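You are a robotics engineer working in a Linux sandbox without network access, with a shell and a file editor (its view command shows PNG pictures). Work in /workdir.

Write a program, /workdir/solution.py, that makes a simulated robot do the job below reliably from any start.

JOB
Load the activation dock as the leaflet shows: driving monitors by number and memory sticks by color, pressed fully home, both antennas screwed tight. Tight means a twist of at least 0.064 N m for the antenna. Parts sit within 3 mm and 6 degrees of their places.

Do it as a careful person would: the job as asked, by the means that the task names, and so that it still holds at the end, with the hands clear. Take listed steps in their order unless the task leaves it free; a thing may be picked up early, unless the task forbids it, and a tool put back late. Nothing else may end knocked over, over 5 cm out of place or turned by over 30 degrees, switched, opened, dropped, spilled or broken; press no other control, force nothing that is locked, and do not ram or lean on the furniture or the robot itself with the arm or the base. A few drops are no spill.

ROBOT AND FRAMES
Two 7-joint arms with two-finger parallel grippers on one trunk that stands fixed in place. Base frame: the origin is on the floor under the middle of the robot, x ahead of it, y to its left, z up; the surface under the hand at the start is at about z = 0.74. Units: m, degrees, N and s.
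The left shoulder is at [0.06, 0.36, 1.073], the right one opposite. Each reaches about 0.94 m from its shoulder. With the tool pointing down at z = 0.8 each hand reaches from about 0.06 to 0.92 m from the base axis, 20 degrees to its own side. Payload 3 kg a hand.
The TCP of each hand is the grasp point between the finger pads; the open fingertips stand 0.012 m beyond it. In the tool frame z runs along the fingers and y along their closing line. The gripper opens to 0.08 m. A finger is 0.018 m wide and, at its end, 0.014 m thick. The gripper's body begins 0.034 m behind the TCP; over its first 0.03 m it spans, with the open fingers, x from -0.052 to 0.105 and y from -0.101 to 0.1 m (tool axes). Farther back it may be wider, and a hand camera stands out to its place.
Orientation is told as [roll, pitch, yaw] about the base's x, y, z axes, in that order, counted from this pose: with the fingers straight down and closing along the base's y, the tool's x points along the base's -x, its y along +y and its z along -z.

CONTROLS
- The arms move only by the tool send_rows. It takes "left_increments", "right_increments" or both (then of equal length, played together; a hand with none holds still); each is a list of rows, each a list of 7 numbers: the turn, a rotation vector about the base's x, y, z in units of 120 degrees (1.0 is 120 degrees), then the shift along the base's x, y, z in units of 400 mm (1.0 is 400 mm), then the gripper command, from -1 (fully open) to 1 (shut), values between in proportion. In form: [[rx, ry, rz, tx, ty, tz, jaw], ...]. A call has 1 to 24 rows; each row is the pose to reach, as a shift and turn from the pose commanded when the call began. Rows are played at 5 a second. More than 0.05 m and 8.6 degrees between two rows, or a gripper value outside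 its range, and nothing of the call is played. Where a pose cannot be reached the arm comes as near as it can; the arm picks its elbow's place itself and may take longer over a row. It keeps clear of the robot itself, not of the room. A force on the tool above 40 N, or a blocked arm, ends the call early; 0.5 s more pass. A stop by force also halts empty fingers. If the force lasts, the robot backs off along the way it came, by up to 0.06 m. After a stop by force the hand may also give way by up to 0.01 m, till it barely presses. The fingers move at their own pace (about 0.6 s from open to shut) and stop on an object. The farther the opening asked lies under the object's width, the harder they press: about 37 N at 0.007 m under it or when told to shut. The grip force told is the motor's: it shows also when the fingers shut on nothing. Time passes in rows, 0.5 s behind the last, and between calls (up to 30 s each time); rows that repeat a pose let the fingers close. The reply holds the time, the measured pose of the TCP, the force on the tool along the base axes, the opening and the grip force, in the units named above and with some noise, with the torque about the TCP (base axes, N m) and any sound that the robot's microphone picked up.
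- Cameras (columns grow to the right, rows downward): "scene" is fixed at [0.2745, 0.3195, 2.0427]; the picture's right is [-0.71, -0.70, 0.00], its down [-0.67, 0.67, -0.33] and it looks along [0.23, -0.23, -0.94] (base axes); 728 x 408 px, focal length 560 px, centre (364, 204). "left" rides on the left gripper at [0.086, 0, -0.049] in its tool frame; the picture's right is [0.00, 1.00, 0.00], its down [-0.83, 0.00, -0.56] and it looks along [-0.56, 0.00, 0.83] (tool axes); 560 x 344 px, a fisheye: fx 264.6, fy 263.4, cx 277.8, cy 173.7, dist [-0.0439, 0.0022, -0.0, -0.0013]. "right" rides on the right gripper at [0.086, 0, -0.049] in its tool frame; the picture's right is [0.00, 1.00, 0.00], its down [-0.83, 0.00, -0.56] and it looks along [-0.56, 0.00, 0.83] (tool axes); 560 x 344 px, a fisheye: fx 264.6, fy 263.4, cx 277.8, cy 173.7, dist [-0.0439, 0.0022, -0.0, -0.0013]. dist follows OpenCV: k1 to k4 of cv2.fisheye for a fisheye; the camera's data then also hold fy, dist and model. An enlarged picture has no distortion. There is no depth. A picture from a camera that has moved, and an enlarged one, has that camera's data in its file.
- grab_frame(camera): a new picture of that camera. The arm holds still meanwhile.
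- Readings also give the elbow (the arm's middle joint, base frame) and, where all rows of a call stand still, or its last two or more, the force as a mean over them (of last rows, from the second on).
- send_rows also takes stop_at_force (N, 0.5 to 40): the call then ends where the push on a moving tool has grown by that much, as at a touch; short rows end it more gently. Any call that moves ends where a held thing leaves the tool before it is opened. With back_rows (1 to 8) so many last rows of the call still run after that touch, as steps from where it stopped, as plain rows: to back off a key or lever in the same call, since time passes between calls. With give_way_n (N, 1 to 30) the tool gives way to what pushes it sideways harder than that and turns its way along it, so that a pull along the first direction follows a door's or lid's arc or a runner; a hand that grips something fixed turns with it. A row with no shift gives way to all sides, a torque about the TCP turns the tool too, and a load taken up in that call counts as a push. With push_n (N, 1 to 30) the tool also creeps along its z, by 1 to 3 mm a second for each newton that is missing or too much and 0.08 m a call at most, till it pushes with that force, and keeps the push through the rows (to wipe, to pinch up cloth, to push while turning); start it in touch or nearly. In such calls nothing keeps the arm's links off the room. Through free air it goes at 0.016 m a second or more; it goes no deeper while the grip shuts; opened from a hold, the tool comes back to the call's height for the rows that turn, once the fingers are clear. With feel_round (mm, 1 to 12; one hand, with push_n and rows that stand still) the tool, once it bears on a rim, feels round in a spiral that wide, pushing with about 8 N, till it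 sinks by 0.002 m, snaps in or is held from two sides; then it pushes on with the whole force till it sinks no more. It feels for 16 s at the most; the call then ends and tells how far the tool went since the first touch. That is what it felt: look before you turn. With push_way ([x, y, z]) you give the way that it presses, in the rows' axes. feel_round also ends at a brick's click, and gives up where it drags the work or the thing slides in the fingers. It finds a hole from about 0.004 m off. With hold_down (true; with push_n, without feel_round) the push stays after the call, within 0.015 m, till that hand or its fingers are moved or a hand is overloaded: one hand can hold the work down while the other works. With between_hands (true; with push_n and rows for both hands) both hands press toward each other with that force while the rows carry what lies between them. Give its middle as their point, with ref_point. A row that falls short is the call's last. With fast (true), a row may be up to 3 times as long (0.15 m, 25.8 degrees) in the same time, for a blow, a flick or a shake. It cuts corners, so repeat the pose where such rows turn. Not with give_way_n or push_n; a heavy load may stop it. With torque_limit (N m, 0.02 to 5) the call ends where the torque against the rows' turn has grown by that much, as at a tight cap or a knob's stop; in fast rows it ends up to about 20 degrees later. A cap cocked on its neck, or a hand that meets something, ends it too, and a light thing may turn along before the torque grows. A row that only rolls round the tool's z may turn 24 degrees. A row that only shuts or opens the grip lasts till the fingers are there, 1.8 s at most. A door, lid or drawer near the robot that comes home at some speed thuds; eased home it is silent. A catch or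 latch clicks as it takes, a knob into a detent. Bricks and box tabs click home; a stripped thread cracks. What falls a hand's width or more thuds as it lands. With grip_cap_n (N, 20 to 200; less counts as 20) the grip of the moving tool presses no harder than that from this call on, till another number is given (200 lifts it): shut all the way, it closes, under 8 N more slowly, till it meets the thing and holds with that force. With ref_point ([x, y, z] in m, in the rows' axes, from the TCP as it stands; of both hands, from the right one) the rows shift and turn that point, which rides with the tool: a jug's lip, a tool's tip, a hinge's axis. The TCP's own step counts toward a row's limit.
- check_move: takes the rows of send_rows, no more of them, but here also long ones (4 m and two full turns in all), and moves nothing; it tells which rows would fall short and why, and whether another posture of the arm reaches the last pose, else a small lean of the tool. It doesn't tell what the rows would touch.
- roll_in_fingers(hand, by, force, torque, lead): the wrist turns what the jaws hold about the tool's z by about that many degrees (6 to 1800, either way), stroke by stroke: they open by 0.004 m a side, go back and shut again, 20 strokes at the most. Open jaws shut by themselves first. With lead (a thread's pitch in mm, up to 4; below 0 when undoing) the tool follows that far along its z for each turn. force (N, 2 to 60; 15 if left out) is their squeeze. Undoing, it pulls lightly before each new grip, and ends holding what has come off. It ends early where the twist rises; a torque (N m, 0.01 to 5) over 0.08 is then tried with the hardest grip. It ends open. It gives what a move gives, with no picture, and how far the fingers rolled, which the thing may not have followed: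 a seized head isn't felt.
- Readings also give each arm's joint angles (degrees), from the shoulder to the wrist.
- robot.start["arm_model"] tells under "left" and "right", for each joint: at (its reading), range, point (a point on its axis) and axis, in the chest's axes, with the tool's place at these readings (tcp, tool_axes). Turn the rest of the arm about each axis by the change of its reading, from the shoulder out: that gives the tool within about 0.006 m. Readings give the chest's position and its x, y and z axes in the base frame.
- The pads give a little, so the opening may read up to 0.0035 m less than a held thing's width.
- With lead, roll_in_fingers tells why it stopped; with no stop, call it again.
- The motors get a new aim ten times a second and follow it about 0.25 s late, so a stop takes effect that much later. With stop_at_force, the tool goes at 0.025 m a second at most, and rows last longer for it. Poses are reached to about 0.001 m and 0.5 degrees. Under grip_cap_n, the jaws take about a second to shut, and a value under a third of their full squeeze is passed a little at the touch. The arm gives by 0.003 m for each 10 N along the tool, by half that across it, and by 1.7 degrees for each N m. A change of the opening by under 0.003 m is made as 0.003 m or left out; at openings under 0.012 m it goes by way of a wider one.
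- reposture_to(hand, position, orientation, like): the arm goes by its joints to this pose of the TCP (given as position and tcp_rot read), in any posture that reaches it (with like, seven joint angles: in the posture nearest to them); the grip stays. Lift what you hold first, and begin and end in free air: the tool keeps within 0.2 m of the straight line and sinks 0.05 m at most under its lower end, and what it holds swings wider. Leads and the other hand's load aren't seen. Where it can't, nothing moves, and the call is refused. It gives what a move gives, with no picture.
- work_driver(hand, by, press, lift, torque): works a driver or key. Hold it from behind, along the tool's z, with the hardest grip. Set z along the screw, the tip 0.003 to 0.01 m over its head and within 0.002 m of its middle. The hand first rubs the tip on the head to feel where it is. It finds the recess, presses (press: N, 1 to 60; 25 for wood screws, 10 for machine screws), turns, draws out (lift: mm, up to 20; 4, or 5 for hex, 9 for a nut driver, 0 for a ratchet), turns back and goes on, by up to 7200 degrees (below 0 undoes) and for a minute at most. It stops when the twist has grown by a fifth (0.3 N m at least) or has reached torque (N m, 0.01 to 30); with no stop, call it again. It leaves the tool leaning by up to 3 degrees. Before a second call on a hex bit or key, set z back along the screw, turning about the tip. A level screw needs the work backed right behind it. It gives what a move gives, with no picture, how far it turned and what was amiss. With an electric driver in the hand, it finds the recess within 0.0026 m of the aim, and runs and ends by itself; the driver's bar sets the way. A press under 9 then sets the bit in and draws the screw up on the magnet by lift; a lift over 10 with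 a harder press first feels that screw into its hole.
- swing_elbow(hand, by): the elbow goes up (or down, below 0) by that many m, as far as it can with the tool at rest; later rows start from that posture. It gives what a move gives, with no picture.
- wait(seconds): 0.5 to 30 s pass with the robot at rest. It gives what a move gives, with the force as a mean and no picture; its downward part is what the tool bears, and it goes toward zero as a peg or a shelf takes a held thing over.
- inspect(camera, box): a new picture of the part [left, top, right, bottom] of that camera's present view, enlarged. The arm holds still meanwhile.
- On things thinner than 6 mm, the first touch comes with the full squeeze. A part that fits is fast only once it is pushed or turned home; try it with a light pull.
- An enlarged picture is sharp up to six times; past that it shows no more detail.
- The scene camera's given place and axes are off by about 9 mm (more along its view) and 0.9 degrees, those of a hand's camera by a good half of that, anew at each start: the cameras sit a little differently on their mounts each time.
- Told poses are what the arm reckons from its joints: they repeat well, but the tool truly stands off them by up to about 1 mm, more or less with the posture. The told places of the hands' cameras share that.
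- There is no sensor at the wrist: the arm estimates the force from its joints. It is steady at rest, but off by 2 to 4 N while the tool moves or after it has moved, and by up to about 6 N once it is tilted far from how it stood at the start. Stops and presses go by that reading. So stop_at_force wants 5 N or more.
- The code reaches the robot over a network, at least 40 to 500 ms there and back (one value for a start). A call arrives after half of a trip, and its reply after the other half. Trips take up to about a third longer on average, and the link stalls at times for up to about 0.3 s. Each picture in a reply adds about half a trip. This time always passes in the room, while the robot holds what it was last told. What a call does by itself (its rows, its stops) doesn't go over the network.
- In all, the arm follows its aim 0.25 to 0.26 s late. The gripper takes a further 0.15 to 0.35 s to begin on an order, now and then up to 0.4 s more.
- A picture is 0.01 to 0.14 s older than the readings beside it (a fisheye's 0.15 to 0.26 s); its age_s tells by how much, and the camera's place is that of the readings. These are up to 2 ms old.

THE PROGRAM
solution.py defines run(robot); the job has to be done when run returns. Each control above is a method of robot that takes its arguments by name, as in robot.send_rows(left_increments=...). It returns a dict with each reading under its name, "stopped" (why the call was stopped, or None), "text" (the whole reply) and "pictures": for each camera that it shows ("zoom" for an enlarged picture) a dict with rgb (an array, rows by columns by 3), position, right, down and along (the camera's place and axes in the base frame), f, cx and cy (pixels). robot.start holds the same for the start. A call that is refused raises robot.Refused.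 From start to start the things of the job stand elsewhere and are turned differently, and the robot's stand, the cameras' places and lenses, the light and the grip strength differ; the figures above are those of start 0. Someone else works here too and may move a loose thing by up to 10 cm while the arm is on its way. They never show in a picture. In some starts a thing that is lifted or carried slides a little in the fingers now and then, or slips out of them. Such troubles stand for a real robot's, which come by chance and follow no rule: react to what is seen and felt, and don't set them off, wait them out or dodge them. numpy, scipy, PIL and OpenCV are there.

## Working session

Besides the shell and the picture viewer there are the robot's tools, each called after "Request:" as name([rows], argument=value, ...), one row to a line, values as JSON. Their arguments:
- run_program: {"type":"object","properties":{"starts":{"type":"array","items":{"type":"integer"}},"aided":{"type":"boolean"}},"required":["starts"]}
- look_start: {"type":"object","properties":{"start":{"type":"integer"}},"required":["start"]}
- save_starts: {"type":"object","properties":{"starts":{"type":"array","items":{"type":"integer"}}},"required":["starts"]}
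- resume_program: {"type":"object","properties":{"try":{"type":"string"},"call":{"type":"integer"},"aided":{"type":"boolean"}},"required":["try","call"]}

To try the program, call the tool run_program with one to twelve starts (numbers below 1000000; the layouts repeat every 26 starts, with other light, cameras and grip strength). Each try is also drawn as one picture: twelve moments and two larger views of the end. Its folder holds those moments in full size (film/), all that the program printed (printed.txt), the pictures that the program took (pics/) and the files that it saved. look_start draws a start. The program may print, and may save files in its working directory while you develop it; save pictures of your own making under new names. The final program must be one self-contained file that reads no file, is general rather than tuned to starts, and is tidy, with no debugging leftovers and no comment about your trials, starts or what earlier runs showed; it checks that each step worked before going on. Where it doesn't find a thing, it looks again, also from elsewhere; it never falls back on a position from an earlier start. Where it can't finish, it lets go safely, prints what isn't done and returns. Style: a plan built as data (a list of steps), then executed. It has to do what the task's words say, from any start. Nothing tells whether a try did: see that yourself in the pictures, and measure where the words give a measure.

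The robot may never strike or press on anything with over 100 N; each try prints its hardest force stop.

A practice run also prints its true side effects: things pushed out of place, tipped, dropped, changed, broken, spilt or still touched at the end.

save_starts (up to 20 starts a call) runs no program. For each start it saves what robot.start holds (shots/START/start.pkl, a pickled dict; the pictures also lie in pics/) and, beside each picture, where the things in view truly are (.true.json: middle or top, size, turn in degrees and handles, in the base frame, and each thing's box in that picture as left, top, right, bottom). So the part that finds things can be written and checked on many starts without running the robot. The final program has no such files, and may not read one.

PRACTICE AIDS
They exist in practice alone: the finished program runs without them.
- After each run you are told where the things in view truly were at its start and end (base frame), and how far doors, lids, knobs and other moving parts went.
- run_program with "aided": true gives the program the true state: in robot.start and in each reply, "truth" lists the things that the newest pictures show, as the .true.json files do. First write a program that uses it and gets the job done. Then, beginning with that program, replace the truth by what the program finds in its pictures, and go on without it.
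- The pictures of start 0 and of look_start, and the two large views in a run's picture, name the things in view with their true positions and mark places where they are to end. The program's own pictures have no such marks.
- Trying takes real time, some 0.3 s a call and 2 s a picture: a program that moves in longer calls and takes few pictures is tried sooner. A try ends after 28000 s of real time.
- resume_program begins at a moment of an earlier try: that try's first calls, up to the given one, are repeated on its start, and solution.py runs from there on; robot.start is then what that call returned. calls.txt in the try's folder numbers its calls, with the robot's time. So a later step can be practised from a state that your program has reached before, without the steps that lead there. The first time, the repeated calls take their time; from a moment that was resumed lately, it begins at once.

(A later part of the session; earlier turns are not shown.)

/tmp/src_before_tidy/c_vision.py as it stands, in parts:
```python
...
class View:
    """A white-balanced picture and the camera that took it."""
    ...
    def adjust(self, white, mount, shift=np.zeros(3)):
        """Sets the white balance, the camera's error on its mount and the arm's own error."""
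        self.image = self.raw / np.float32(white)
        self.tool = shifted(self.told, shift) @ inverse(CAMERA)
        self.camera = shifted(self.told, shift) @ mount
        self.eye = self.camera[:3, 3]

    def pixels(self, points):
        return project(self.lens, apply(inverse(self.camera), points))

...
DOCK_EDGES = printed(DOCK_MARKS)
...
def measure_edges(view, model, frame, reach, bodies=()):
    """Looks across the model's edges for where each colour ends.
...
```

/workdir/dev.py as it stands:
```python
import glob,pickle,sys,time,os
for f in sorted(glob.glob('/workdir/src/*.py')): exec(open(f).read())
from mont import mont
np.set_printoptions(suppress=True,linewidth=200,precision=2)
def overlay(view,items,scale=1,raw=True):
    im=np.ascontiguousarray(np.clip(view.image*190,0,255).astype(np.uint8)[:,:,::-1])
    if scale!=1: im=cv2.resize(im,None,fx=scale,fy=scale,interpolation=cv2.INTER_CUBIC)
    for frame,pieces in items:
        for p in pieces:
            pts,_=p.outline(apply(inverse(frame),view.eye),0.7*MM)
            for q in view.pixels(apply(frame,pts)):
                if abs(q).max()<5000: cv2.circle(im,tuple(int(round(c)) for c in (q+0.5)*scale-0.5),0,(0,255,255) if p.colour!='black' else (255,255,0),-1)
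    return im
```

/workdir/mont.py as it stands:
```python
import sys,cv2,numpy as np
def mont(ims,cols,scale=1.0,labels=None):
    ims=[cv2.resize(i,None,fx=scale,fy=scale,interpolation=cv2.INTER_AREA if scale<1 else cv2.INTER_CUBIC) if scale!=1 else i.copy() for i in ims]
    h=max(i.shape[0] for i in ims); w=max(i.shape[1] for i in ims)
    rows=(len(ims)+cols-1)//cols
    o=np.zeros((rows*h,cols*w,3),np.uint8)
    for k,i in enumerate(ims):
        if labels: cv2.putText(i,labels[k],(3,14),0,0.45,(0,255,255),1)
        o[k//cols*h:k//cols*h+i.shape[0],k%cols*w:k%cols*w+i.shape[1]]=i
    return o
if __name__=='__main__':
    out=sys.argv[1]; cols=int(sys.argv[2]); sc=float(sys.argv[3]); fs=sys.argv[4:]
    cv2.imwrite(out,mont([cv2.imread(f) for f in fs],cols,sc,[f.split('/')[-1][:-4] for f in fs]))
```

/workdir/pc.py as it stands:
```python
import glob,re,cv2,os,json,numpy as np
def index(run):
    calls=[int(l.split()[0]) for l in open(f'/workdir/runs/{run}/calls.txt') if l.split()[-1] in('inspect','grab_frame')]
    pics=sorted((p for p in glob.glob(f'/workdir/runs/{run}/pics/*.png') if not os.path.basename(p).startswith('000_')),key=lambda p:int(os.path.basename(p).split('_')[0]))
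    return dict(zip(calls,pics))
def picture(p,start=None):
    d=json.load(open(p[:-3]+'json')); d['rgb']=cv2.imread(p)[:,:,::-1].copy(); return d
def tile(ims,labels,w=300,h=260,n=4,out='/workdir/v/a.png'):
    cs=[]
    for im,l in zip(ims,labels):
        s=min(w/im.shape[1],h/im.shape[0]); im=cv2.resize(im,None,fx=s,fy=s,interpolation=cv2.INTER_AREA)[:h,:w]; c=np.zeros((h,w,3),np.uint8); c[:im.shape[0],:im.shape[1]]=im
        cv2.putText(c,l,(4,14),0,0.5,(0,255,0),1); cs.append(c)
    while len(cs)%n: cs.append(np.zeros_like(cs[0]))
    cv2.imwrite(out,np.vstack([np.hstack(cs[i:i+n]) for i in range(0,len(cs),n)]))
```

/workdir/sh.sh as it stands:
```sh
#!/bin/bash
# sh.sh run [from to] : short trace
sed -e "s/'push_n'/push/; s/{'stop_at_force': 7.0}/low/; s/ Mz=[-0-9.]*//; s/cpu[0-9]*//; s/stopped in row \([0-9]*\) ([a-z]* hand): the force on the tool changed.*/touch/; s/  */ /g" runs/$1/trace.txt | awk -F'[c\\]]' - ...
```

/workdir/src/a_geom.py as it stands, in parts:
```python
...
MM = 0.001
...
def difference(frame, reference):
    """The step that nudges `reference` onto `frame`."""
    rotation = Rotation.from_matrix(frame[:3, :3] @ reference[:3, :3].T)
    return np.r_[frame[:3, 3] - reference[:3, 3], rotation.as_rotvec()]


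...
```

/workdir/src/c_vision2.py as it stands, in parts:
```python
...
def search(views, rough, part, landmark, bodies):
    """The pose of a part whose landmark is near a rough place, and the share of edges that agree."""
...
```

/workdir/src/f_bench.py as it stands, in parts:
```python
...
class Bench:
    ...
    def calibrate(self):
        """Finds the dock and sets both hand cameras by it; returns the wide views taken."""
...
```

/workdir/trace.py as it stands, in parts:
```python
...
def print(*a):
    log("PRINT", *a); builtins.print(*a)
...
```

Request:
run_program(starts=[105,106,107,110,111,113,116,117,124,125,127,129], aided=true)

```text
start 105: the program ran to its end; ended at 1514 s after 648 calls; force stops 0; side effects: none; picture: runs/029_start105/film.png
truly, at the start (base frame, m): driving monitor middle [0.622, -0.169, 0.752], turned -74.0 degrees; driving monitor middle [0.799, 0.162, 0.768], turned 88.0 degrees; driving monitor middle [0.757, -0.326, 0.752], turned 104.0 degrees; driving monitor middle [0.55, 0.073, 0.752], turned 15.0 degrees; driving monitor middle [0.734, 0.164, 0.768], turned -92.0 degrees; driving monitor middle [0.599, -0.275, 0.768], turned -98.0 degrees; memory stick middle [0.557, -0.325, 0.773], turned -98.0 degrees; memory stick middle [0.701, 0.221, 0.773], turned -92.0 degrees; antenna middle [0.626, -0.335, 0.778], turned -98.0 degrees; antenna middle [0.771, 0.218, 0.778], turned -92.0 degrees; plug-in holder middle [0.596, -0.297, 0.75], turned -98.0 degrees; plug-in holder middle [0.735, 0.186, 0.75], turned -92.0 degrees; display sign middle [0.61, -0.545, 0.76], turned -96.0 degrees; foot ring middle [0.57, -0.685, 0.745], turned -90.0 degrees; leaflet middle [0.971, 0.016, 0.873],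 turned -95.0 degrees; umbrella canopy middle [0.76, -0.53, 0.768], turned -90.0 degrees
truly, at the end (base frame, m): driving monitor middle [0.766, 0.015, 0.782], turned -90.0 degrees; driving monitor middle [0.766, -0.055, 0.782], turned -90.0 degrees; driving monitor middle [0.766, -0.125, 0.782], turned -90.0 degrees; driving monitor middle [0.7, 0.015, 0.782], turned -90.0 degrees; driving monitor middle [0.7, -0.055, 0.782], turned -90.0 degrees; driving monitor middle [0.7, -0.125, 0.782], turned -90.0 degrees; memory stick middle [0.7, 0.073, 0.787], turned -90.0 degrees; memory stick middle [0.7, -0.183, 0.787], turned -90.0 degrees; antenna middle [0.776, -0.183, 0.807], turned -92.0 degrees; antenna middle [0.776, 0.073, 0.807], turned -102.0 degrees; display sign middle [0.61, -0.545, 0.76], turned -96.0 degrees; foot ring middle [0.57, -0.685, 0.745], turned -90.0 degrees; plug-in holder middle [0.596, -0.297, 0.75], turned -98.0 degrees; umbrella canopy middle [0.76, -0.53, 0.768], turned -90.0 degrees
the left arm finds no way there
a part slipped out of the left hand
The dock is loaded.

start 106: the program ran to its end; ended at 1495 s after 656 calls; force stops 0; side effects: none; picture: runs/029_start106/film.png
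truly, at the start (base frame, m): driving monitor middle [0.515, -0.037, 0.752], turned 107.0 degrees; driving monitor middle [0.791, 0.261, 0.768], turned 92.0 degrees; driving monitor middle [0.788, 0.033, 0.752], turned 72.0 degrees; driving monitor middle [0.58, 0.229, 0.752], turned 24.0 degrees; driving monitor middle [0.726, 0.259, 0.768], turned -88.0 degrees; driving monitor middle [0.643, -0.216, 0.768], turned -87.0 degrees; memory stick middle [0.611, -0.273, 0.773], turned -87.0 degrees; memory stick middle [0.688, 0.312, 0.773], turned -88.0 degrees; antenna middle [0.681, -0.269, 0.778], turned -87.0 degrees; antenna middle [0.758, 0.315, 0.778], turned -88.0 degrees; plug-in holder middle [0.645, -0.238, 0.75], turned -87.0 degrees; display sign middle [0.56, -0.445, 0.76], turned -96.0 degrees; umbrella canopy middle [0.71, -0.43, 0.768], turned -90.0 degrees; plug-in holder middle [0.725, 0.281, 0.75], turned -88.0 degrees; foot ring middle [0.52, -0.585, 0.745], turned -90.0 degrees
truly, at the end (base frame, m): driving monitor middle [0.716, 0.115, 0.782], turned -90.0 degrees; driving monitor middle [0.716, 0.045, 0.782], turned -90.0 degrees; driving monitor middle [0.716, -0.025, 0.782], turned -90.0 degrees; driving monitor middle [0.65, 0.115, 0.782], turned -90.0 degrees; driving monitor middle [0.65, 0.045, 0.782], turned -90.0 degrees; driving monitor middle [0.65, -0.025, 0.782], turned -90.0 degrees; memory stick middle [0.65, 0.173, 0.787], turned -90.0 degrees; memory stick middle [0.65, -0.083, 0.787], turned -90.0 degrees; antenna middle [0.726, -0.083, 0.807], turned -56.0 degrees; antenna middle [0.726, 0.173, 0.807], turned -93.0 degrees; display sign middle [0.56, -0.445, 0.76], turned -96.0 degrees; foot ring middle [0.52, -0.585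, 0.745], turned -90.0 degrees; umbrella canopy middle [0.71, -0.43, 0.768], turned -90.0 degrees; display base middle [0.67, -0.645, 0.759], turned -90.0 degrees; plug-in holder middle [0.645, -0.238, 0.75], turned -87.0 degrees
a part slipped out of the left hand
a part slipped out of the right hand
The dock is loaded.

start 107: the program ran to its end; ended at 2354 s after 1186 calls; force stops 0; side effects: none; picture: runs/029_start107/film.png
truly, at the start (base frame, m): driving monitor middle [0.649, -0.072, 0.752], turned -158.0 degrees; driving monitor middle [0.841, 0.273, 0.768], turned 86.0 degrees; driving monitor middle [0.88, -0.127, 0.752], turned -166.0 degrees; driving monitor middle [0.591, 0.263, 0.752], turned -43.0 degrees; driving monitor middle [0.776, 0.278, 0.768], turned -94.0 degrees; driving monitor middle [0.702, -0.187, 0.768], turned -119.0 degrees; memory stick middle [0.644, -0.218, 0.773], turned -119.0 degrees; memory stick middle [0.745, 0.335, 0.773], turned -94.0 degrees; antenna middle [0.705, -0.252, 0.778], turned -119.0 degrees; antenna middle [0.815, 0.33, 0.778], turned -94.0 degrees; plug-in holder middle [0.778, 0.299, 0.75], turned -94.0 degrees; display sign middle [0.66, -0.445, 0.76], turned -96.0 degrees; plug-in holder middle [0.691, -0.206, 0.75], turned -119.0 degrees; umbrella canopy middle [0.81, -0.43, 0.768], turned -90.0 degrees; foot ring middle [0.62, -0.585, 0.745], turned -90.0 degrees
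truly, at the end (base frame, m): driving monitor middle [0.816, 0.115, 0.782], turned -90.0 degrees; driving monitor middle [0.816, 0.045, 0.782], turned -90.0 degrees; driving monitor middle [0.816, -0.025, 0.782], turned -90.0 degrees; driving monitor middle [0.75, 0.115, 0.782], turned -90.0 degrees; driving monitor middle [0.75, 0.045, 0.782], turned -90.0 degrees; driving monitor middle [0.75, -0.025, 0.782], turned -90.0 degrees; memory stick middle [0.75, 0.173, 0.787], turned -90.0 degrees; memory stick middle [0.75, -0.083, 0.787], turned -90.0 degrees; antenna middle [0.826, -0.083, 0.807], turned -68.0 degrees; antenna middle [0.826, 0.173, 0.807], turned -104.0 degrees; foot ring middle [0.62, -0.585, 0.745], turned -90.0 degrees; display sign middle [0.66, -0.445, 0.76], turned -96.0 degrees
a part slipped out of the left hand
a part slipped out of the left hand
a part slipped out of the left hand
The dock is loaded.

start 110: the program ran to its end; ended at 1084 s after 513 calls; force stops 0; side effects: none; picture: runs/029_start110/film.png
truly, at the start (base frame, m): driving monitor middle [0.471, -0.105, 0.752], turned -76.0 degrees; driving monitor middle [0.797, 0.201, 0.752], turned -143.0 degrees; driving monitor middle [0.677, -0.126, 0.76], turned 0.0 degrees; driving monitor middle [0.501, 0.097, 0.752], turned 164.0 degrees; driving monitor middle [0.606, 0.275, 0.768], turned -96.0 degrees; driving monitor middle [0.607, -0.213, 0.768], turned -95.0 degrees; memory stick middle [0.567, -0.265, 0.773], turned -95.0 degrees; memory stick middle [0.577, 0.334, 0.773], turned -96.0 degrees; antenna middle [0.637, -0.27, 0.778], turned -95.0 degrees; antenna middle [0.647, 0.326, 0.778], turned -96.0 degrees; display sign middle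 [0.51, -0.445, 0.76], turned -96.0 degrees; plug-in holder middle [0.605, -0.235, 0.75], turned -95.0 degrees; plug-in holder middle [0.609, 0.297, 0.75], turned -96.0 degrees; umbrella canopy middle [0.66, -0.43, 0.768], turned -90.0 degrees; foot ring middle [0.47, -0.585, 0.745], turned -90.0 degrees; leaflet middle [0.907, -0.063, 0.873], turned -87.0 degrees
truly, at the end (base frame, m): driving monitor middle [0.666, 0.115, 0.782], turned -90.0 degrees; driving monitor middle [0.666, 0.045, 0.782], turned -90.0 degrees; driving monitor middle [0.666, -0.025, 0.782], turned -90.0 degrees; driving monitor middle [0.6, 0.115, 0.782], turned -90.0 degrees; driving monitor middle [0.6, 0.045, 0.782], turned -90.0 degrees; driving monitor middle [0.6, -0.025, 0.782], turned -90.0 degrees; memory stick middle [0.6, 0.173, 0.787], turned -90.0 degrees; memory stick middle [0.6, -0.083, 0.787], turned -90.0 degrees; antenna middle [0.676, -0.083, 0.807], turned -74.0 degrees; antenna middle [0.676, 0.173, 0.807], turned -102.0 degrees; display sign middle [0.51, -0.445, 0.76], turned -96.0 degrees; foot ring middle [0.47, -0.585, 0.745], turned -90.0 degrees; umbrella canopy middle [0.66, -0.43, 0.768], turned -90.0 degrees; display base middle [0.62, -0.645, 0.759], turned -90.0 degrees; plug-in holder middle [0.609, 0.297, 0.75], turned -96.0 degrees; plug-in holder middle [0.605, -0.235, 0.75], turned -95.0 degrees
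The dock is loaded.

start 111: the program ran to its end; ended at 1886 s after 902 calls; force stops 0; side effects: none; picture: runs/029_start111/film.png
truly, at the start (base frame, m): driving monitor middle [0.619, 0.007, 0.752], turned 45.0 degrees; driving monitor middle [0.899, 0.272, 0.752], turned 172.0 degrees; driving monitor middle [0.861, -0.113, 0.752], turned 14.0 degrees; driving monitor middle [0.554, 0.137, 0.752], turned -5.0 degrees; driving monitor middle [0.691, 0.27, 0.768], turned -94.0 degrees; driving monitor middle [0.693, -0.201, 0.768], turned -106.0 degrees; memory stick middle [0.644, -0.244, 0.773], turned -106.0 degrees; memory stick middle [0.66, 0.327, 0.773], turned -94.0 degrees; antenna middle [0.712, -0.263, 0.778], turned -106.0 degrees; antenna middle [0.73, 0.323, 0.778], turned -94.0 degrees; plug-in holder middle [0.693, 0.292, 0.75], turned -94.0 degrees; plug-in holder middle [0.687, -0.222, 0.75], turned -106.0 degrees; display sign middle [0.61, -0.445, 0.76], turned -96.0 degrees; umbrella canopy middle [0.76, -0.43, 0.768], turned -90.0 degrees
truly, at the end (base frame, m): driving monitor middle [0.766, 0.115, 0.782], turned -90.0 degrees; driving monitor middle [0.766, 0.045, 0.782], turned -90.0 degrees; driving monitor middle [0.766, -0.025, 0.782], turned -90.0 degrees; driving monitor middle [0.7, 0.115, 0.782], turned -90.0 degrees; driving monitor middle [0.7, 0.045, 0.782], turned -90.0 degrees; driving monitor middle [0.7, -0.025, 0.782], turned -90.0 degrees; memory stick middle [0.7, 0.173, 0.787], turned -90.0 degrees; memory stick middle [0.7, -0.083, 0.787], turned -90.0 degrees; antenna middle [0.776, -0.083, 0.807], turned -90.0 degrees; antenna middle [0.776, 0.173, 0.807], turned -99.0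 degrees; foot ring middle [0.57, -0.585, 0.745], turned -90.0 degrees; display sign middle [0.61, -0.445, 0.76], turned -96.0 degrees; display base middle [0.72, -0.645, 0.759], turned -90.0 degrees; umbrella canopy middle [0.76, -0.43, 0.768], turned -90.0 degrees; plug-in holder middle [0.693, 0.292, 0.75], turned -94.0 degrees
a part slipped out of the right hand
a part slipped out of the right hand
a part slipped out of the right hand
a part slipped out of the left hand
The dock is loaded.

start 113: the program ran to its end; ended at 1510 s after 759 calls; force stops 0; side effects: none; picture: runs/029_start113/film.png
truly, at the start (base frame, m): driving monitor middle [0.549, 0.048, 0.752], turned -33.0 degrees; driving monitor middle [0.839, 0.299, 0.768], turned 82.0 degrees; driving monitor middle [0.724, -0.134, 0.768], turned -90.0 degrees; driving monitor middle [0.538, 0.152, 0.752], turned 22.0 degrees; driving monitor middle [0.774, 0.309, 0.768], turned -98.0 degrees; driving monitor middle [0.659, -0.133, 0.768], turned -91.0 degrees; memory stick middle [0.624, -0.188, 0.773], turned -91.0 degrees; memory stick middle [0.748, 0.368, 0.773], turned -98.0 degrees; antenna middle [0.694, -0.189, 0.778], turned -91.0 degrees; antenna middle [0.817, 0.358, 0.778], turned -98.0 degrees; display sign middle [0.61, -0.395, 0.76], turned -96.0 degrees; plug-in holder middle [0.659, -0.155, 0.75], turned -91.0 degrees; plug-in holder middle [0.778, 0.331, 0.75], turned -98.0 degrees; foot ring middle [0.57, -0.535, 0.745], turned -90.0 degrees; umbrella canopy middle [0.76, -0.38, 0.768], turned -90.0 degrees
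truly, at the end (base frame, m): driving monitor middle [0.766, 0.165, 0.782], turned -90.0 degrees; driving monitor middle [0.766, 0.095, 0.782], turned -90.0 degrees; driving monitor middle [0.766, 0.025, 0.782], turned -90.0 degrees; driving monitor middle [0.7, 0.165, 0.782], turned -90.0 degrees; driving monitor middle [0.7, 0.095, 0.782], turned -90.0 degrees; driving monitor middle [0.7, 0.025, 0.782], turned -90.0 degrees; memory stick middle [0.7, 0.223, 0.787], turned -90.0 degrees; memory stick middle [0.7, -0.033, 0.787], turned -90.0 degrees; antenna middle [0.776, -0.033, 0.807], turned -38.0 degrees; antenna middle [0.776, 0.223, 0.807], turned -101.0 degrees; foot ring middle [0.57, -0.535, 0.745], turned -90.0 degrees; display sign middle [0.61, -0.395, 0.76], turned -96.0 degrees; display base middle [0.72, -0.595, 0.759], turned -90.0 degrees; display car middle [0.59, -0.805, 0.755], turned -82.0 degrees; umbrella canopy middle [0.76, -0.38, 0.768], turned -90.0 degrees
a part slipped out of the left hand
The dock is loaded.

start 116: the program ran to its end; ended at 2042 s after 1048 calls; force stops 0; side effects: none; picture: runs/029_start116/film.png
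truly, at the start (base frame, m): driving monitor middle [0.606, 0.046, 0.752], turned -21.0 degrees; driving monitor middle [0.896, 0.368, 0.752], turned 154.0 degrees; driving monitor middle [0.821, -0.055, 0.768], turned -98.0 degrees; driving monitor middle [0.613, 0.251, 0.752], turned 46.0 degrees; driving monitor middle [0.697, 0.372, 0.768], turned -83.0 degrees; driving monitor middle [0.757, -0.046, 0.768], turned -98.0 degrees; memory stick middle [0.714, -0.095, 0.773], turned -98.0 degrees; memory stick middle [0.656, 0.423, 0.773], turned -83.0 degrees; antenna middle [0.784, -0.105, 0.778], turned -98.0 degrees; antenna middle [0.725, 0.431, 0.778], turned -83.0 degrees; plug-in holder middle [0.694, 0.394, 0.75], turned -83.0 degrees; plug-in holder middle [0.754, -0.067, 0.75], turned -98.0 degrees; display sign middle [0.66, -0.345, 0.76], turned -96.0 degrees; umbrella canopy middle [0.81, -0.33, 0.768], turned -90.0 degrees
truly, at the end (base frame, m): driving monitor middle [0.816, 0.215, 0.782], turned -90.0 degrees; driving monitor middle [0.816, 0.145, 0.782], turned -90.0 degrees; driving monitor middle [0.816, 0.075, 0.782], turned -91.0 degrees; driving monitor middle [0.75, 0.215, 0.782], turned -90.0 degrees; driving monitor middle [0.75, 0.145, 0.782], turned -90.0 degrees; driving monitor middle [0.75, 0.075, 0.782], turned -90.0 degrees; memory stick middle [0.75, 0.273, 0.787], turned -90.0 degrees; memory stick middle [0.75, 0.017, 0.787], turned -90.0 degrees; antenna middle [0.826, 0.017, 0.807], turned -141.0 degrees; antenna middle [0.826, 0.273, 0.807], turned -92.0 degrees; foot ring middle [0.62, -0.485, 0.745], turned -90.0 degrees; display sign middle [0.66, -0.345, 0.76], turned -96.0 degrees; plug-in holder middle [0.694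, 0.394, 0.75], turned -83.0 degrees; display car middle [0.64, -0.755, 0.755], turned -82.0 degrees; display base middle [0.77, -0.545, 0.759], turned -90.0 degrees
truly, parts that move: ticket machine ticket key slides from 0 (shut) to 2 (open) mm: -0 at the start, -0 to -0 on the way, -0 at the end
a part slipped out of the left hand
The dock is loaded.

start 117: the program ran to its end; ended at 3026 s after 1443 calls; force stops 0; side effects: none; picture: runs/029_start117/film.png
truly, at the start (base frame, m): driving monitor middle [0.491, -0.202, 0.752], turned -15.0 degrees; driving monitor middle [0.812, 0.23, 0.752], turned -44.0 degrees; driving monitor middle [0.749, -0.285, 0.768], turned -109.0 degrees; driving monitor middle [0.477, 0.102, 0.76], turned -8.0 degrees; driving monitor middle [0.6, 0.232, 0.768], turned -93.0 degrees; driving monitor middle [0.688, -0.264, 0.768], turned -109.0 degrees; memory stick middle [0.636, -0.304, 0.773], turned -109.0 degrees; memory stick middle [0.568, 0.289, 0.773], turned -93.0 degrees; antenna middle [0.702, -0.327, 0.778], turned -109.0 degrees; antenna middle [0.638, 0.285, 0.778], turned -93.0 degrees; plug-in holder middle [0.602, 0.254, 0.75], turned -93.0 degrees; display sign middle [0.51, -0.495, 0.76], turned -96.0 degrees; plug-in holder middle [0.68, -0.284, 0.75], turned -109.0 degrees; umbrella canopy middle [0.66, -0.48, 0.768], turned -90.0 degrees; leaflet middle [0.921, -0.074, 0.873], turned -84.0 degrees; foot ring middle [0.47, -0.635, 0.745], turned -90.0 degrees
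truly, at the end (base frame, m): driving monitor middle [0.488, 0.018, 0.752], turned 23.0 degrees; driving monitor middle [0.666, -0.005, 0.782], turned -90.0 degrees; driving monitor middle [0.666, -0.075, 0.782], turned -90.0 degrees; driving monitor middle [0.599, 0.065, 0.783], turned -90.0 degrees; driving monitor middle [0.6, -0.005, 0.783], turned -90.0 degrees; driving monitor middle [0.6, -0.075, 0.782], turned -90.0 degrees; memory stick middle [0.443, 0.137, 0.744], turned 119.0 degrees; memory stick middle [0.6, -0.133, 0.787], turned -90.0 degrees; antenna middle [0.676, -0.133, 0.807], turned -79.0 degrees; antenna middle [0.676, 0.123, 0.807], turned -107.0 degrees; display sign middle [0.51, -0.495, 0.76], turned -96.0 degrees; foot ring middle [0.47, -0.635, 0.745], turned -90.0 degrees; umbrella canopy middle [0.66, -0.48, 0.768], turned -90.0 degrees; display base middle [0.62, -0.695, 0.759], turned -90.0 degrees; plug-in holder middle [0.602, 0.254, 0.75], turned -93.0 degrees; plug-in holder middle [0.68, -0.284, 0.75], turned -109.0 degrees
a part slipped out of the left hand
the monitor 1 has moved
the monitor 1 has moved
the monitor 1 has moved
the monitor 1 has moved
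the monitor 1 has moved
the monitor 1 has moved
the monitor 1 has moved
the monitor 1 has moved
the monitor 1 has moved
the monitor 1 has moved
the monitor 3 has moved
the monitor 4 has moved
the left hand met something on its way down
a part slipped out of the left hand
the left hand met something on its way down
the purple stick is not where it was
the purple stick was missed
the right hand met something on its way down
the purple stick has moved
the pink stick has moved
Not done: monitor 1, monitor 6, purple stick, right antenna

start 124: the program ran to its end; ended at 1524 s after 666 calls; force stops 0; side effects: none; picture: runs/029_start124/film.png
truly, at the start (base frame, m): driving monitor middle [0.552, -0.018, 0.752], turned 58.0 degrees; driving monitor middle [0.842, 0.207, 0.752], turned 121.0 degrees; driving monitor middle [0.832, -0.237, 0.752], turned -136.0 degrees; driving monitor middle [0.576, 0.117, 0.752], turned -167.0 degrees; driving monitor middle [0.79, 0.194, 0.752], turned 72.0 degrees; driving monitor middle [0.64, -0.238, 0.768], turned -106.0 degrees; memory stick middle [0.591, -0.281, 0.773], turned -106.0 degrees; memory stick middle [0.64, 0.274, 0.773], turned -92.0 degrees; antenna middle [0.658, -0.301, 0.778], turned -106.0 degrees; antenna middle [0.71, 0.272, 0.778], turned -92.0 degrees; plug-in holder middle [0.674, 0.24, 0.75], turned -92.0 degrees; plug-in holder middle [0.634, -0.259, 0.75], turned -106.0 degrees; display sign middle [0.61, -0.495, 0.76], turned -96.0 degrees
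truly, at the end (base frame, m): driving monitor middle [0.766, 0.065, 0.782], turned -90.0 degrees; driving monitor middle [0.766, -0.005, 0.782], turned -90.0 degrees; driving monitor middle [0.766, -0.075, 0.782], turned -90.0 degrees; driving monitor middle [0.7, 0.065, 0.782], turned -90.0 degrees; driving monitor middle [0.7, -0.005, 0.782], turned -90.0 degrees; driving monitor middle [0.7, -0.075, 0.782], turned -90.0 degrees; memory stick middle [0.7, 0.123, 0.787], turned -90.0 degrees; memory stick middle [0.7, -0.133, 0.787], turned -90.0 degrees; antenna middle [0.776, -0.133, 0.807], turned -103.0 degrees; antenna middle [0.776, 0.123, 0.807], turned -88.0 degrees; display sign middle [0.61, -0.495, 0.76], turned -96.0 degrees; foot ring middle [0.57, -0.635, 0.745], turned -90.0 degrees; plug-in holder middle [0.634, -0.259, 0.75], turned -106.0 degrees; umbrella canopy middle [0.76, -0.48, 0.768], turned -90.0 degrees; display base middle [0.72, -0.695, 0.759], turned -90.0 degrees
the monitor 1 is not where it was
the monitor 4 is not where it was
The dock is loaded.

start 125: the program ran to its end; ended at 1423 s after 616 calls; force stops 0; side effects: none; picture: runs/029_start125/film.png
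truly, at the start (base frame, m): driving monitor middle [0.514, -0.111, 0.752], turned -2.0 degrees; driving monitor middle [0.773, 0.128, 0.755], turned -89.0 degrees; driving monitor middle [0.745, -0.245, 0.768], turned -95.0 degrees; driving monitor middle [0.518, 0.112, 0.752], turned 34.0 degrees; driving monitor middle [0.664, 0.207, 0.768], turned -93.0 degrees; driving monitor middle [0.681, -0.239, 0.768], turned -95.0 degrees; memory stick middle [0.641, -0.291, 0.773], turned -95.0 degrees; memory stick middle [0.632, 0.264, 0.773], turned -93.0 degrees; antenna middle [0.711, -0.297, 0.778], turned -95.0 degrees; antenna middle [0.702, 0.26, 0.778], turned -93.0 degrees; display sign middle [0.56, -0.495, 0.76], turned -96.0 degrees; plug-in holder middle [0.679, -0.261, 0.75], turned -95.0 degrees; plug-in holder middle [0.665, 0.229, 0.75], turned -93.0 degrees; umbrella canopy middle [0.71, -0.48, 0.768], turned -90.0 degrees; foot ring middle [0.52, -0.635, 0.745], turned -90.0 degrees
truly, at the end (base frame, m): driving monitor middle [0.716, 0.065, 0.782], turned -90.0 degrees; driving monitor middle [0.716, -0.005, 0.782], turned -90.0 degrees; driving monitor middle [0.716, -0.075, 0.782], turned -90.0 degrees; driving monitor middle [0.65, 0.065, 0.782], turned -90.0 degrees; driving monitor middle [0.65, -0.005, 0.782], turned -90.0 degrees; driving monitor middle [0.65, -0.075, 0.782], turned -90.0 degrees; memory stick middle [0.65, 0.123, 0.787], turned -90.0 degrees; memory stick middle [0.65, -0.134, 0.787], turned -90.0 degrees; antenna middle [0.726, -0.133, 0.807], turned -69.0 degrees; antenna middle [0.726, 0.123, 0.807], turned -90.0 degrees; display sign middle [0.56, -0.495, 0.76], turned -96.0 degrees; foot ring middle [0.52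, -0.635, 0.745], turned -90.0 degrees; umbrella canopy middle [0.71, -0.48, 0.768], turned -90.0 degrees; display base middle [0.67, -0.695, 0.759], turned -90.0 degrees; plug-in holder middle [0.679, -0.261, 0.75], turned -95.0 degrees
the monitor 2 has moved
the monitor 4 is not where it was
The dock is loaded.

start 127: the program ran to its end; ended at 1352 s after 606 calls; force stops 0; side effects: none; picture: runs/029_start127/film.png
truly, at the start (base frame, m): driving monitor middle [0.549, -0.098, 0.752], turned -80.0 degrees; driving monitor middle [0.779, 0.283, 0.752], turned 123.0 degrees; driving monitor middle [0.836, -0.191, 0.768], turned -95.0 degrees; driving monitor middle [0.57, 0.109, 0.76], turned -177.0 degrees; driving monitor middle [0.663, 0.284, 0.768], turned -90.0 degrees; driving monitor middle [0.628, -0.013, 0.76], turned 17.0 degrees; memory stick middle [0.731, -0.237, 0.773], turned -95.0 degrees; memory stick middle [0.628, 0.339, 0.773], turned -90.0 degrees; antenna middle [0.801, -0.243, 0.778], turned -95.0 degrees; antenna middle [0.698, 0.339, 0.778], turned -90.0 degrees; display sign middle [0.61, -0.445, 0.76], turned -96.0 degrees; plug-in holder middle [0.769, -0.207, 0.75], turned -95.0 degrees; plug-in holder middle [0.663, 0.306, 0.75], turned -90.0 degrees; umbrella canopy middle [0.76, -0.43, 0.768], turned -90.0 degrees; foot ring middle [0.57, -0.585, 0.745], turned -90.0 degrees
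truly, at the end (base frame, m): driving monitor middle [0.766, 0.115, 0.782], turned -90.0 degrees; driving monitor middle [0.766, 0.045, 0.782], turned -90.0 degrees; driving monitor middle [0.766, -0.025, 0.782], turned -90.0 degrees; driving monitor middle [0.7, 0.115, 0.782], turned -90.0 degrees; driving monitor middle [0.7, 0.045, 0.782], turned -90.0 degrees; driving monitor middle [0.7, -0.025, 0.782], turned -90.0 degrees; memory stick middle [0.7, 0.172, 0.787], turned -90.0 degrees; memory stick middle [0.7, -0.083, 0.787], turned -90.0 degrees; antenna middle [0.776, -0.083, 0.807], turned -88.0 degrees; antenna middle [0.776, 0.173, 0.807], turned -93.0 degrees; foot ring middle [0.57, -0.585, 0.745], turned -90.0 degrees; display sign middle [0.61, -0.445, 0.76], turned -96.0 degrees; plug-in holder middle [0.662, 0.306, 0.75], turned -90.0 degrees; display base middle [0.72, -0.645, 0.759], turned -90.0 degrees; umbrella canopy middle [0.76, -0.43, 0.768], turned -90.0 degrees
The dock is loaded.

start 129: the program ran to its end; ended at 1256 s after 557 calls; force stops 0; side effects: none; picture: runs/029_start129/film.png
truly, at the start (base frame, m): driving monitor middle [0.529, -0.045, 0.753], turned 71.0 degrees; driving monitor middle [0.614, 0.21, 0.76], turned 175.0 degrees; driving monitor middle [0.749, -0.17, 0.752], turned 126.0 degrees; driving monitor middle [0.461, 0.178, 0.752], turned 69.0 degrees; driving monitor middle [0.637, 0.284, 0.768], turned -93.0 degrees; driving monitor middle [0.605, -0.147, 0.768], turned -88.0 degrees; memory stick middle [0.572, -0.204, 0.773], turned -88.0 degrees; memory stick middle [0.605, 0.341, 0.773], turned -93.0 degrees; antenna middle [0.641, -0.201, 0.778], turned -88.0 degrees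; antenna middle [0.674, 0.338, 0.778], turned -93.0 degrees; plug-in holder middle [0.638, 0.306, 0.75], turned -93.0 degrees; umbrella canopy middle [0.66, -0.43, 0.768], turned -90.0 degrees; display sign middle [0.51, -0.445, 0.76], turned -96.0 degrees; plug-in holder middle [0.605, -0.169, 0.75], turned -88.0 degrees; foot ring middle [0.47, -0.585, 0.745], turned -90.0 degrees; display base middle [0.62, -0.645, 0.759], turned -90.0 degrees
truly, at the end (base frame, m): driving monitor middle [0.667, 0.115, 0.783], turned -90.0 degrees; driving monitor middle [0.666, 0.045, 0.782], turned -90.0 degrees; driving monitor middle [0.666, -0.025, 0.782], turned -90.0 degrees; driving monitor middle [0.6, 0.115, 0.782], turned -90.0 degrees; driving monitor middle [0.6, 0.045, 0.782], turned -90.0 degrees; driving monitor middle [0.6, -0.025, 0.782], turned -91.0 degrees; memory stick middle [0.6, 0.173, 0.787], turned -91.0 degrees; memory stick middle [0.6, -0.083, 0.787], turned -90.0 degrees; antenna middle [0.676, -0.083, 0.807], turned -62.0 degrees; antenna middle [0.676, 0.173, 0.807], turned -108.0 degrees; display sign middle [0.51, -0.445, 0.76], turned -96.0 degrees; foot ring middle [0.47, -0.585, 0.745], turned -90.0 degrees; umbrella canopy middle [0.66, -0.43, 0.768], turned -90.0 degrees; display base middle [0.62, -0.645, 0.759], turned -90.0 degrees; plug-in holder middle [0.638, 0.306, 0.75], turned -93.0 degrees; display house middle [0.58, -0.82, 0.763], turned -75.0 degrees
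The dock is loaded.
```

```bash
cd /workdir; head -2 runs/029_start117/trace.txt | cut -c1-400; W=150 ./sh.sh 029_start117 0 420 | grep "examine\|PRINT\|grip\|look_at\|choose" | head -60; grep -h calibrate runs/029_*/trace.txt runs/026_*/trace.txt | cut -c1-120
```

```text
[47 c37] calibrate [634.   -5.9 774. ] -89.9 shift [ 2. -2.  0.] cpu1
[47 c37] survey fix4 monitor 1:[493, -203, 752]l90 monitor 2:[814, 230, 750]l86 monitor 3:[751, -287, 768]l1 monitor 4:[477, 101, 760]l3 monitor 5:[602, 231, 767]l0 monitor 6:[689, -265, 768]l2 ple stick:[638, -306, 773]l0 ink stick:[570, 289, 771]l2 t antenna:[640, 284, 776]l2 t antenna:[704, -328, 772]l3 cpu71
[86 c41] examine monitor 1 r a=0.54 [ 492.8 -204.2 747.4] err=[ 1.8 -2.2 -4.6] tilt=90.0/90 misfit=[319.9 -34.6 111.6] 
[86 c41] choose r c=4.7 w=46/60 pick=[ 74.8 -28. ] place=[150. 62.] goal=[464.1 -46.1 760. ] at=[-0. 10.3 17.5] 
[129 c65] examine monitor 1 r a=0.65 [462.7 -45. 757.3] err=[ 1.7 -1. -2.7] tilt=0.0/0 misfit=[231.6 -24.7 148.5] 
[129 c65] choose l c=0.7 w=46/60 pick=[-31.4 0. ] place=[-179.9 -0. ] goal=[666.9 64.2 782. ] at=[-0. 0. 8.5] 
[155 c77] PRINT a part slipped out of the left hand
[225 c112] examine monitor 1 r a=0.68 [489.1 16.7 748.4] err=[ 1.1 -1.3 -3.6] tilt=90.0/90 misfit=[184. -33.6 134.2] 
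[225 c112] choose l c=6.0 w=46/60 pick=[-66.7 4. ] place=[-120. 4.] goal=[444.1 -66.2 752. ] at=[ 0. -6.6 5.5] 
[248 c117] PRINT the monitor 1 has moved
[260 c125] examine monitor 1 l a=0.74 [489.1 16.7 752.8] err=[ 1.1 -1.3 0.8] tilt=90.0/90 misfit=[184. -29.2 134.3] 
[260 c125] choose r c=6.2 w=46/60 pick=[113.5 -4. ] place=[-150. -4.] goal=[464. -6.1 752. ] at=[-0. -3. 5.5] 
[284 c129] PRINT the monitor 1 has moved
[295 c137] examine monitor 1 r a=0.76 [489. 16.3 748.9] err=[ 1. -1.7 -3.1] tilt=90.0/90 misfit=[184.2 -33.1 134.1] 
[295 c137] choose l c=5.9 w=46/60 pick=[-66.8 0. ] place=[-120. -0.] goal=[444.1 -66.2 752. ] at=[ 0. -5.4 5.5] 
[317 c142] PRINT the monitor 1 has moved
[328 c150] examine monitor 1 l a=0.81 [489.4 16.7 752.4] err=[ 1.4 -1.3 0.4] tilt=90.0/90 misfit=[183.7 -29.6 134.4] 
[328 c150] choose r c=6.2 w=46/60 pick=[113.6 -4. ] place=[-150. -4.] goal=[464. -6.1 752. ] at=[ 0. -3. 5.5] 
[352 c154] PRINT the monitor 1 has moved
[363 c160] examine monitor 1 r a=0.48 [491. 15.5 747. ] err=[ 3. -2.5 -5. ] tilt=90.0/90 misfit=[182.6 -35. 134.3] 
[363 c160] choose l c=6.1 w=46/60 pick=[-66.5 4. ] place=[-120. 4.] goal=[444.1 -66.2 752. ] at=[ 0. -8. 5.5] 
[385 c165] PRINT the monitor 1 has moved
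[396 c173] examine monitor 1 l a=0.77 [489.3 17. 752.5] err=[ 1.3 -1. 0.5] tilt=90.0/90 misfit=[183.7 -29.5 134.3] 
[396 c173] choose r c=6.2 w=46/60 pick=[113.5 -4. ] place=[-150. -4.] goal=[464. -6.1 752. ] at=[-0. -3. 5.5] 
[420 c177] PRINT the monitor 1 has moved
[430 c183] examine monitor 1 r a=0.51 [488.8 17. 748.7] err=[ 0.8 -1. -3.3] tilt=90.0/90 misfit=[184.2 -33.3 107.2] 
[430 c183] choose l c=5.9 w=46/60 pick=[-65.8 0. ] place=[-120. -0.] goal=[444.1 -66.2 752. ] at=[-0. 5.6 5.5] 
[453 c188] PRINT the monitor 1 has moved
[465 c196] examine monitor 1 l a=0.63 [489. 16.7 753. ] err=[ 1. -1.3 1. ] tilt=90.0/90 misfit=[184.1 -29. 107.4] 
[465 c196] choose r c=6.2 w=46/60 pick=[113.8 -4. ] place=[-150. -4.] goal=[464. -6.1 752. ] at=[-0. 3. 5.5] 
[490 c200] PRINT the monitor 1 has moved
[502 c207] examine monitor 1 r a=0.52 [489.5 16.2 747.4] err=[ 1.5 -1.8 -4.6] tilt=90.0/90 misfit=[183.7 -34.6 107.6] 
[502 c207] choose l c=6.1 w=46/60 pick=[-66.6 4. ] place=[-120. 4.] goal=[444.1 -66.2 752. ] at=[0. 7.6 5.5] 
[524 c212] PRINT the monitor 1 has moved
[538 c219] examine monitor 1 l a=0.75 [489.1 17. 752.3] err=[ 1.1 -1. 0.3] tilt=90.0/90 misfit=[184. -29.7 107.5] 
[538 c219] choose r c=6.2 w=46/60 pick=[113.7 -4. ] place=[-150. -4.] goal=[464. -6.1 752. ] at=[-0. 3. 5.5] 
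[560 c222] PRINT the monitor 1 has moved
[577 c229] examine monitor 2 l a=0.92 [812.3 229.9 753. ] err=[ 0.3 -0.1 1. ] tilt=90.0/90 misfit=[276.9 -29. 98.9] 
[577 c229] choose l c=8.1 w=40/54 pick=[-43.6 -4. ] place=[-120. -4.] goal=[ 444.2 -106.2 752. ] at=[0. 3. 0.] 
[616 c247] examine monitor 2 l a=0.86 [ 444.6 -105.7 752.8] err=[ 0.6 -0.7 0.8] tilt=90.0/90 misfit=[243.8 -29.2 93.9] 
[616 c247] choose r c=4.7 w=46/60 pick=[150. 52.] place=[120. -38.] goal=[ 444.2 -106.2 760. ] at=[ 0. 9. 14.5] 
[659 c271] examine monitor 2 r a=0.70 [ 443.7 -103. 757.4] err=[ 1.7 -2. -2.6] tilt=0.0/0 misfit=[243.6 -24.6 59.5] 
[659 c271] choose l c=0.1 w=24/38 pick=[-149.4 0. ] place=[-89.9 0. ] goal=[667. -5.8 782. ] at=[-0. 0. 8.5] 
[684 c285] grip a=1 d=[-0.3 -0.4 -0.5] [-0. 0. -0.] w=24.0 err=[ 0.1 -3.4 -1.2] tilt=0.2/1 nominal err=[ 0.5 -3. -1.7] tilt=0.2/1
[684 c286] look_at_dock [-0.3 -0.2 0.6] 
[707 c299] examine monitor 2 l a=1.00 [666.8 -5.3 783. ] err=[ 0.8 -0.3 1. ] tilt=0.0/0 misfit=[0.6 1. 0. ] 
[721 c306] examine monitor 3 r a=0.86 [ 750.4 -285.6 764.8] err=[ 1.4 -0.6 -3.2] tilt=0.0/0 misfit=[225.7 -17.2 19.9] 
[721 c306] choose r c=0.4 w=24/38 pick=[70.2 0. ] place=[90.1 0. ] goal=[667.1 -75.8 782. ] at=[-0. 0. 11.5] 
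[736 c317] grip a=1 d=[-0. 0.1 16.4] [-0. -0. 0.] w=22.7 err=[ 1.1 -1.4 -1.3] tilt=0.4/1 nominal err=[ 1.1 -1.4 15.2] tilt=0.4/1
[736 c318] look_at_dock [ 0.5 -1.5 -0.5] 
[758 c333] examine monitor 3 r a=0.82 [667.1 -75.6 778.1] err=[ 1.1 -0.6 -3.9] tilt=0.0/0 misfit=[ 0.2 -3.9 1. ] 
[792 c353] examine monitor 3 r a=0.75 [666.9 -75.8 778.9] err=[ 0.9 -0.8 -3.1] tilt=0.0/0 misfit=[ 0.3 -3.1 0.4] 
[792 c353] choose r c=0.4 w=24/38 pick=[90.5 0. ] place=[90.1 0. ] goal=[667.1 -75.8 782. ] at=[-0. -0. 11.5] 
[805 c361] grip a=1 d=[-0.2 0.1 -0.2] [ 0. -0. 0.] w=24.0 err=[ 1.2 -2.6 -2.8] tilt=0.1/0 nominal err=[ 1.2 -2.8 -3.1] tilt=0.1/0
[805 c362] look_at_dock [ 0.7 -1.6 -1.1] 
[823 c373] examine monitor 3 r a=0.85 [666.8 -76.1 778.6] err=[ 0.8 -1.1 -3.4] tilt=0.0/0 misfit=[ 0.4 -3.4 0.2] 
[859 c395] examine monitor 3 r a=0.75 [666.7 -75.6 778.8] err=[ 0.7 -0.6 -3.2] tilt=0.0/0 misfit=[ 0.5 -3.2 0. ] 
[859 c395] choose l c=0.6 w=24/38 pick=[-89.9 -8. ] place=[-89.9 -8. ] goal=[667.1 -75.8 782. ] at=[ 0. 0. 11.5] 
[870 c400] PRINT the monitor 3 has moved
[879 c406] examine monitor 3 l a=0.79 [667.2 -75.5 783. ] err=[ 1.2 -0.5 1. ] tilt=0.0/0 misfit=[0.3 1. 0.3] 
[889 c412] examine monitor 4 l a=0.82 [477.2 100.9 760.6] err=[ 0.2 -1.1 0.6] tilt=0.0/0 misfit=[129.1 -21.4 81.8] 
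[889 c412] choose r c=0.2 w=24/38 pick=[171.9 0. ] place=[90.1 -0. ] goal=[600.9 64.1 782. ] at=[-0. -0. 8.5] 
[56 c37] calibrate [733.8 -54.8 774. ] -90.0 shift [ 1.   0.4 -0. ] cpu1
[51 c37] calibrate [683.7  45.5 774. ] -90.0 shift [ 0.6  0.6 -0. ] cpu1
[50 c37] calibrate [783.6  43.9 774. ] -90.1 shift [ 0.8 -0.4  0.1] cpu1
[46 c37] calibrate [633.3  45.7 774. ] -89.9 shift [0.7 0.7 0.1] cpu1
[46 c37] calibrate [733.   44.7 774. ] -90.0 shift [-0.  -1.5 -0.1] cpu1
[48 c37] calibrate [733.   95.7 774. ] -90.0 shift [0.8 1.  0.2] cpu1
[55 c37] calibrate [782.2 145.3 774. ] -90.0 shift [-0.3 -0.2 -0.1] cpu1
[47 c37] calibrate [634.   -5.9 774. ] -89.9 shift [ 2. -2.  0.] cpu1
[52 c37] calibrate [734.1  -5.3 774. ] -89.9 shift [ 0.5  0.2 -0.2] cpu1
[54 c37] calibrate [683.6  -5.4 774. ] -90.0 shift [ 1.  -1.4  0.1] cpu1
[52 c37] calibrate [731.8  46.1 774. ] -89.8 shift [-1.4  1.3 -0. ] cpu1
[50 c37] calibrate [632.5  44.  774. ] -90.1 shift [-0.1 -0.8  0.1] cpu1
[58 c37] calibrate [732.6 -54.7 774. ] -89.7 shift [-1.7  0.  -0.3] cpu1
[52 c37] calibrate [732.8  95.4 774. ] -89.9 shift [0.  0.4 0. ] cpu4
[48 c37] calibrate [683.6  94.6 774. ] -90.0 shift [ 0.1 -2.7 -0.2] cpu1
[48 c37] calibrate [633.1  44.7 774. ] -90.1 shift [ 0.7 -0.2  0. ] cpu1
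[46 c37] calibrate [632.6  95.  774. ] -90.0 shift [-0.   0.8 -0.1] cpu1
[50 c37] calibrate [683.3  96.4 774. ] -89.9 shift [0.  1.9 0.1] cpu2
[47 c37] calibrate [734.   -6.2 774. ] -90.1 shift [ 1.1 -1.3  0.1] cpu1
[48 c37] calibrate [682.6  45.7 774. ] -90.0 shift [-0.2  0.7 -0. ] cpu1
[55 c37] calibrate [682.5 -54.4 774. ] -90.0 shift [-0.2  0.9  0. ] cpu1
[53 c37] calibrate [633.1  44.5 774. ] -90.0 shift [ 1.5 -1.2  0.1] cpu1
[50 c37] calibrate [733.2  -4.1 774. ] -90.1 shift [1.1 1.8 0.1] cpu1
[45 c37] calibrate [683.3  43.8 774. ] -90.1 shift [ 0.3 -1.7 -0.2] cpu1
```

```bash
cd /workdir && cat > t41.py <<'E'
import glob,re,numpy as np
np.set_printoptions(precision=1,suppress=True)
for f in sorted(glob.glob('runs/02[2-9]_start*/trace.txt')):
    E={'l':[],'r':[]}
    for l in open(f):
        m=re.search(r'examine \S+ \S+ (.) a=(\S+) \[.*?\] err=\[(.*?)\]',l)
        if m:
            e=np.array(m[3].split(),float)
            if abs(e).max()<8: E[m[1]].append([*e,10*float(m[2])])
    if len(E['l'])>4 and len(E['r'])>2:
        a,b=(np.median(E[k],axis=0) for k in 'lr')
        if max(abs(a[:3]).max(),abs(b[:3]).max())>1.15: print(f.split('/')[1],a,b)
E
python t41.py | wc -l; python t41.py; ls runs/02[2-9]_start*/trace.txt | wc -l
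cat > t42.py <<'E'
from ex import *
import dev
def calviews(run,side):
    I=index(run); ks=[k for k in sorted(I) if k<=40]; Z_=[k for k in ks if 'zoom' in I[k]]
    Z_=Z_[:4] if side==0 else Z_[4:8]
    return [View(picture(I[k]),0.08) for k in Z_]
if __name__=='__main__':
    run=sys.argv[1]; ims=[]
    for side in (0,1):
        pads,*close=calviews(run,side)
        _f=fit_mount
        def fm(*a):
            r=_f(*a); print('  try',r[2],difference(r[1],np.eye(4))*[1000,1000,1000,57,57,57],r[0][:3,3]*1000); return r
        dev.fit_mount=fm
        dock,mount,white=calibrate(close,pads); dev.fit_mount=_f
        for v in (pads,*close):
            v.adjust(white,mount); im=overlay(v,[],2)
            model,fr=(pad_edges,v.tool) if v is pads else (DOCK_EDGES,dock)
            P,N,O,W=measure_edges(v,model,fr,1.5*MM); print(len(P),np.average(np.abs(O),weights=W+1e-6)*1000,W.mean())
            for q in v.pixels(P): cv2.circle(im,tuple(int(round(c)) for c in (q+0.5)*2-0.5),1,(0,255,255),-1)
            ims.append(im)
    tile(ims,list('01234567'),w=800,h=330,n=2)
E
python t42.py 029_start117
```

```text
10
022_start1 [-1.1  0.5 -0.1  9.8] [-1.2  0.8  0.4  8.6]
022_start21 [-0.8  0.9  0.4  8.9] [-1.1  1.2  0.6  9. ]
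024_start53 [-0.9 -0.2 -0.1  9.4] [-1.4 -0.3  0.6  8.9]
024_start55 [-0.7 -1.3  0.1  8.9] [-1.  -1.9  0.2  8.8]
024_start75 [0.6 0.9 1.  8.9] [1.  1.4 0.3 8.7]
026_start100 [-0.5  0.3 -0.4  9.1] [-0.9  0.2  1.5  8.8]
026_start78 [ 0.3 -0.6  0.6  9.5] [ 0.2 -0.6  1.4  8. ]
026_start94 [0.6 1.2 0.1 8.7] [-0.1  1.3  0.1  8.7]
026_start95 [ 0.3 -0.9  0.7  9.8] [ 0.2 -1.2  0.6  9.3]
029_start117 [ 0.9 -0.8  0.8  8.2] [ 0.9 -0.9 -3.4  7.8]
58
  try 0.9997526430430093 [ 1.38 -0.68 -1.88 -0.03  0.17  0.17] [634.02  -5.88 774.17]
96 0.05979033354986454 0.9521170159763036
704 0.10814347967962527 0.9766695831309665
704 0.13674251219737318 1.0
704 0.1176627097504649 1.0
  try 0.8710789199029504 [-3.33  4.67  5.23 -0.49 -0.05  0.06] [632.03  -3.88 773.97]
96 0.07790314014376541 1.0
704 0.3580059997338904 0.9967438588342206
704 0.25098992112808705 0.9958385871299966
698 0.1454388212397401 1.0
```

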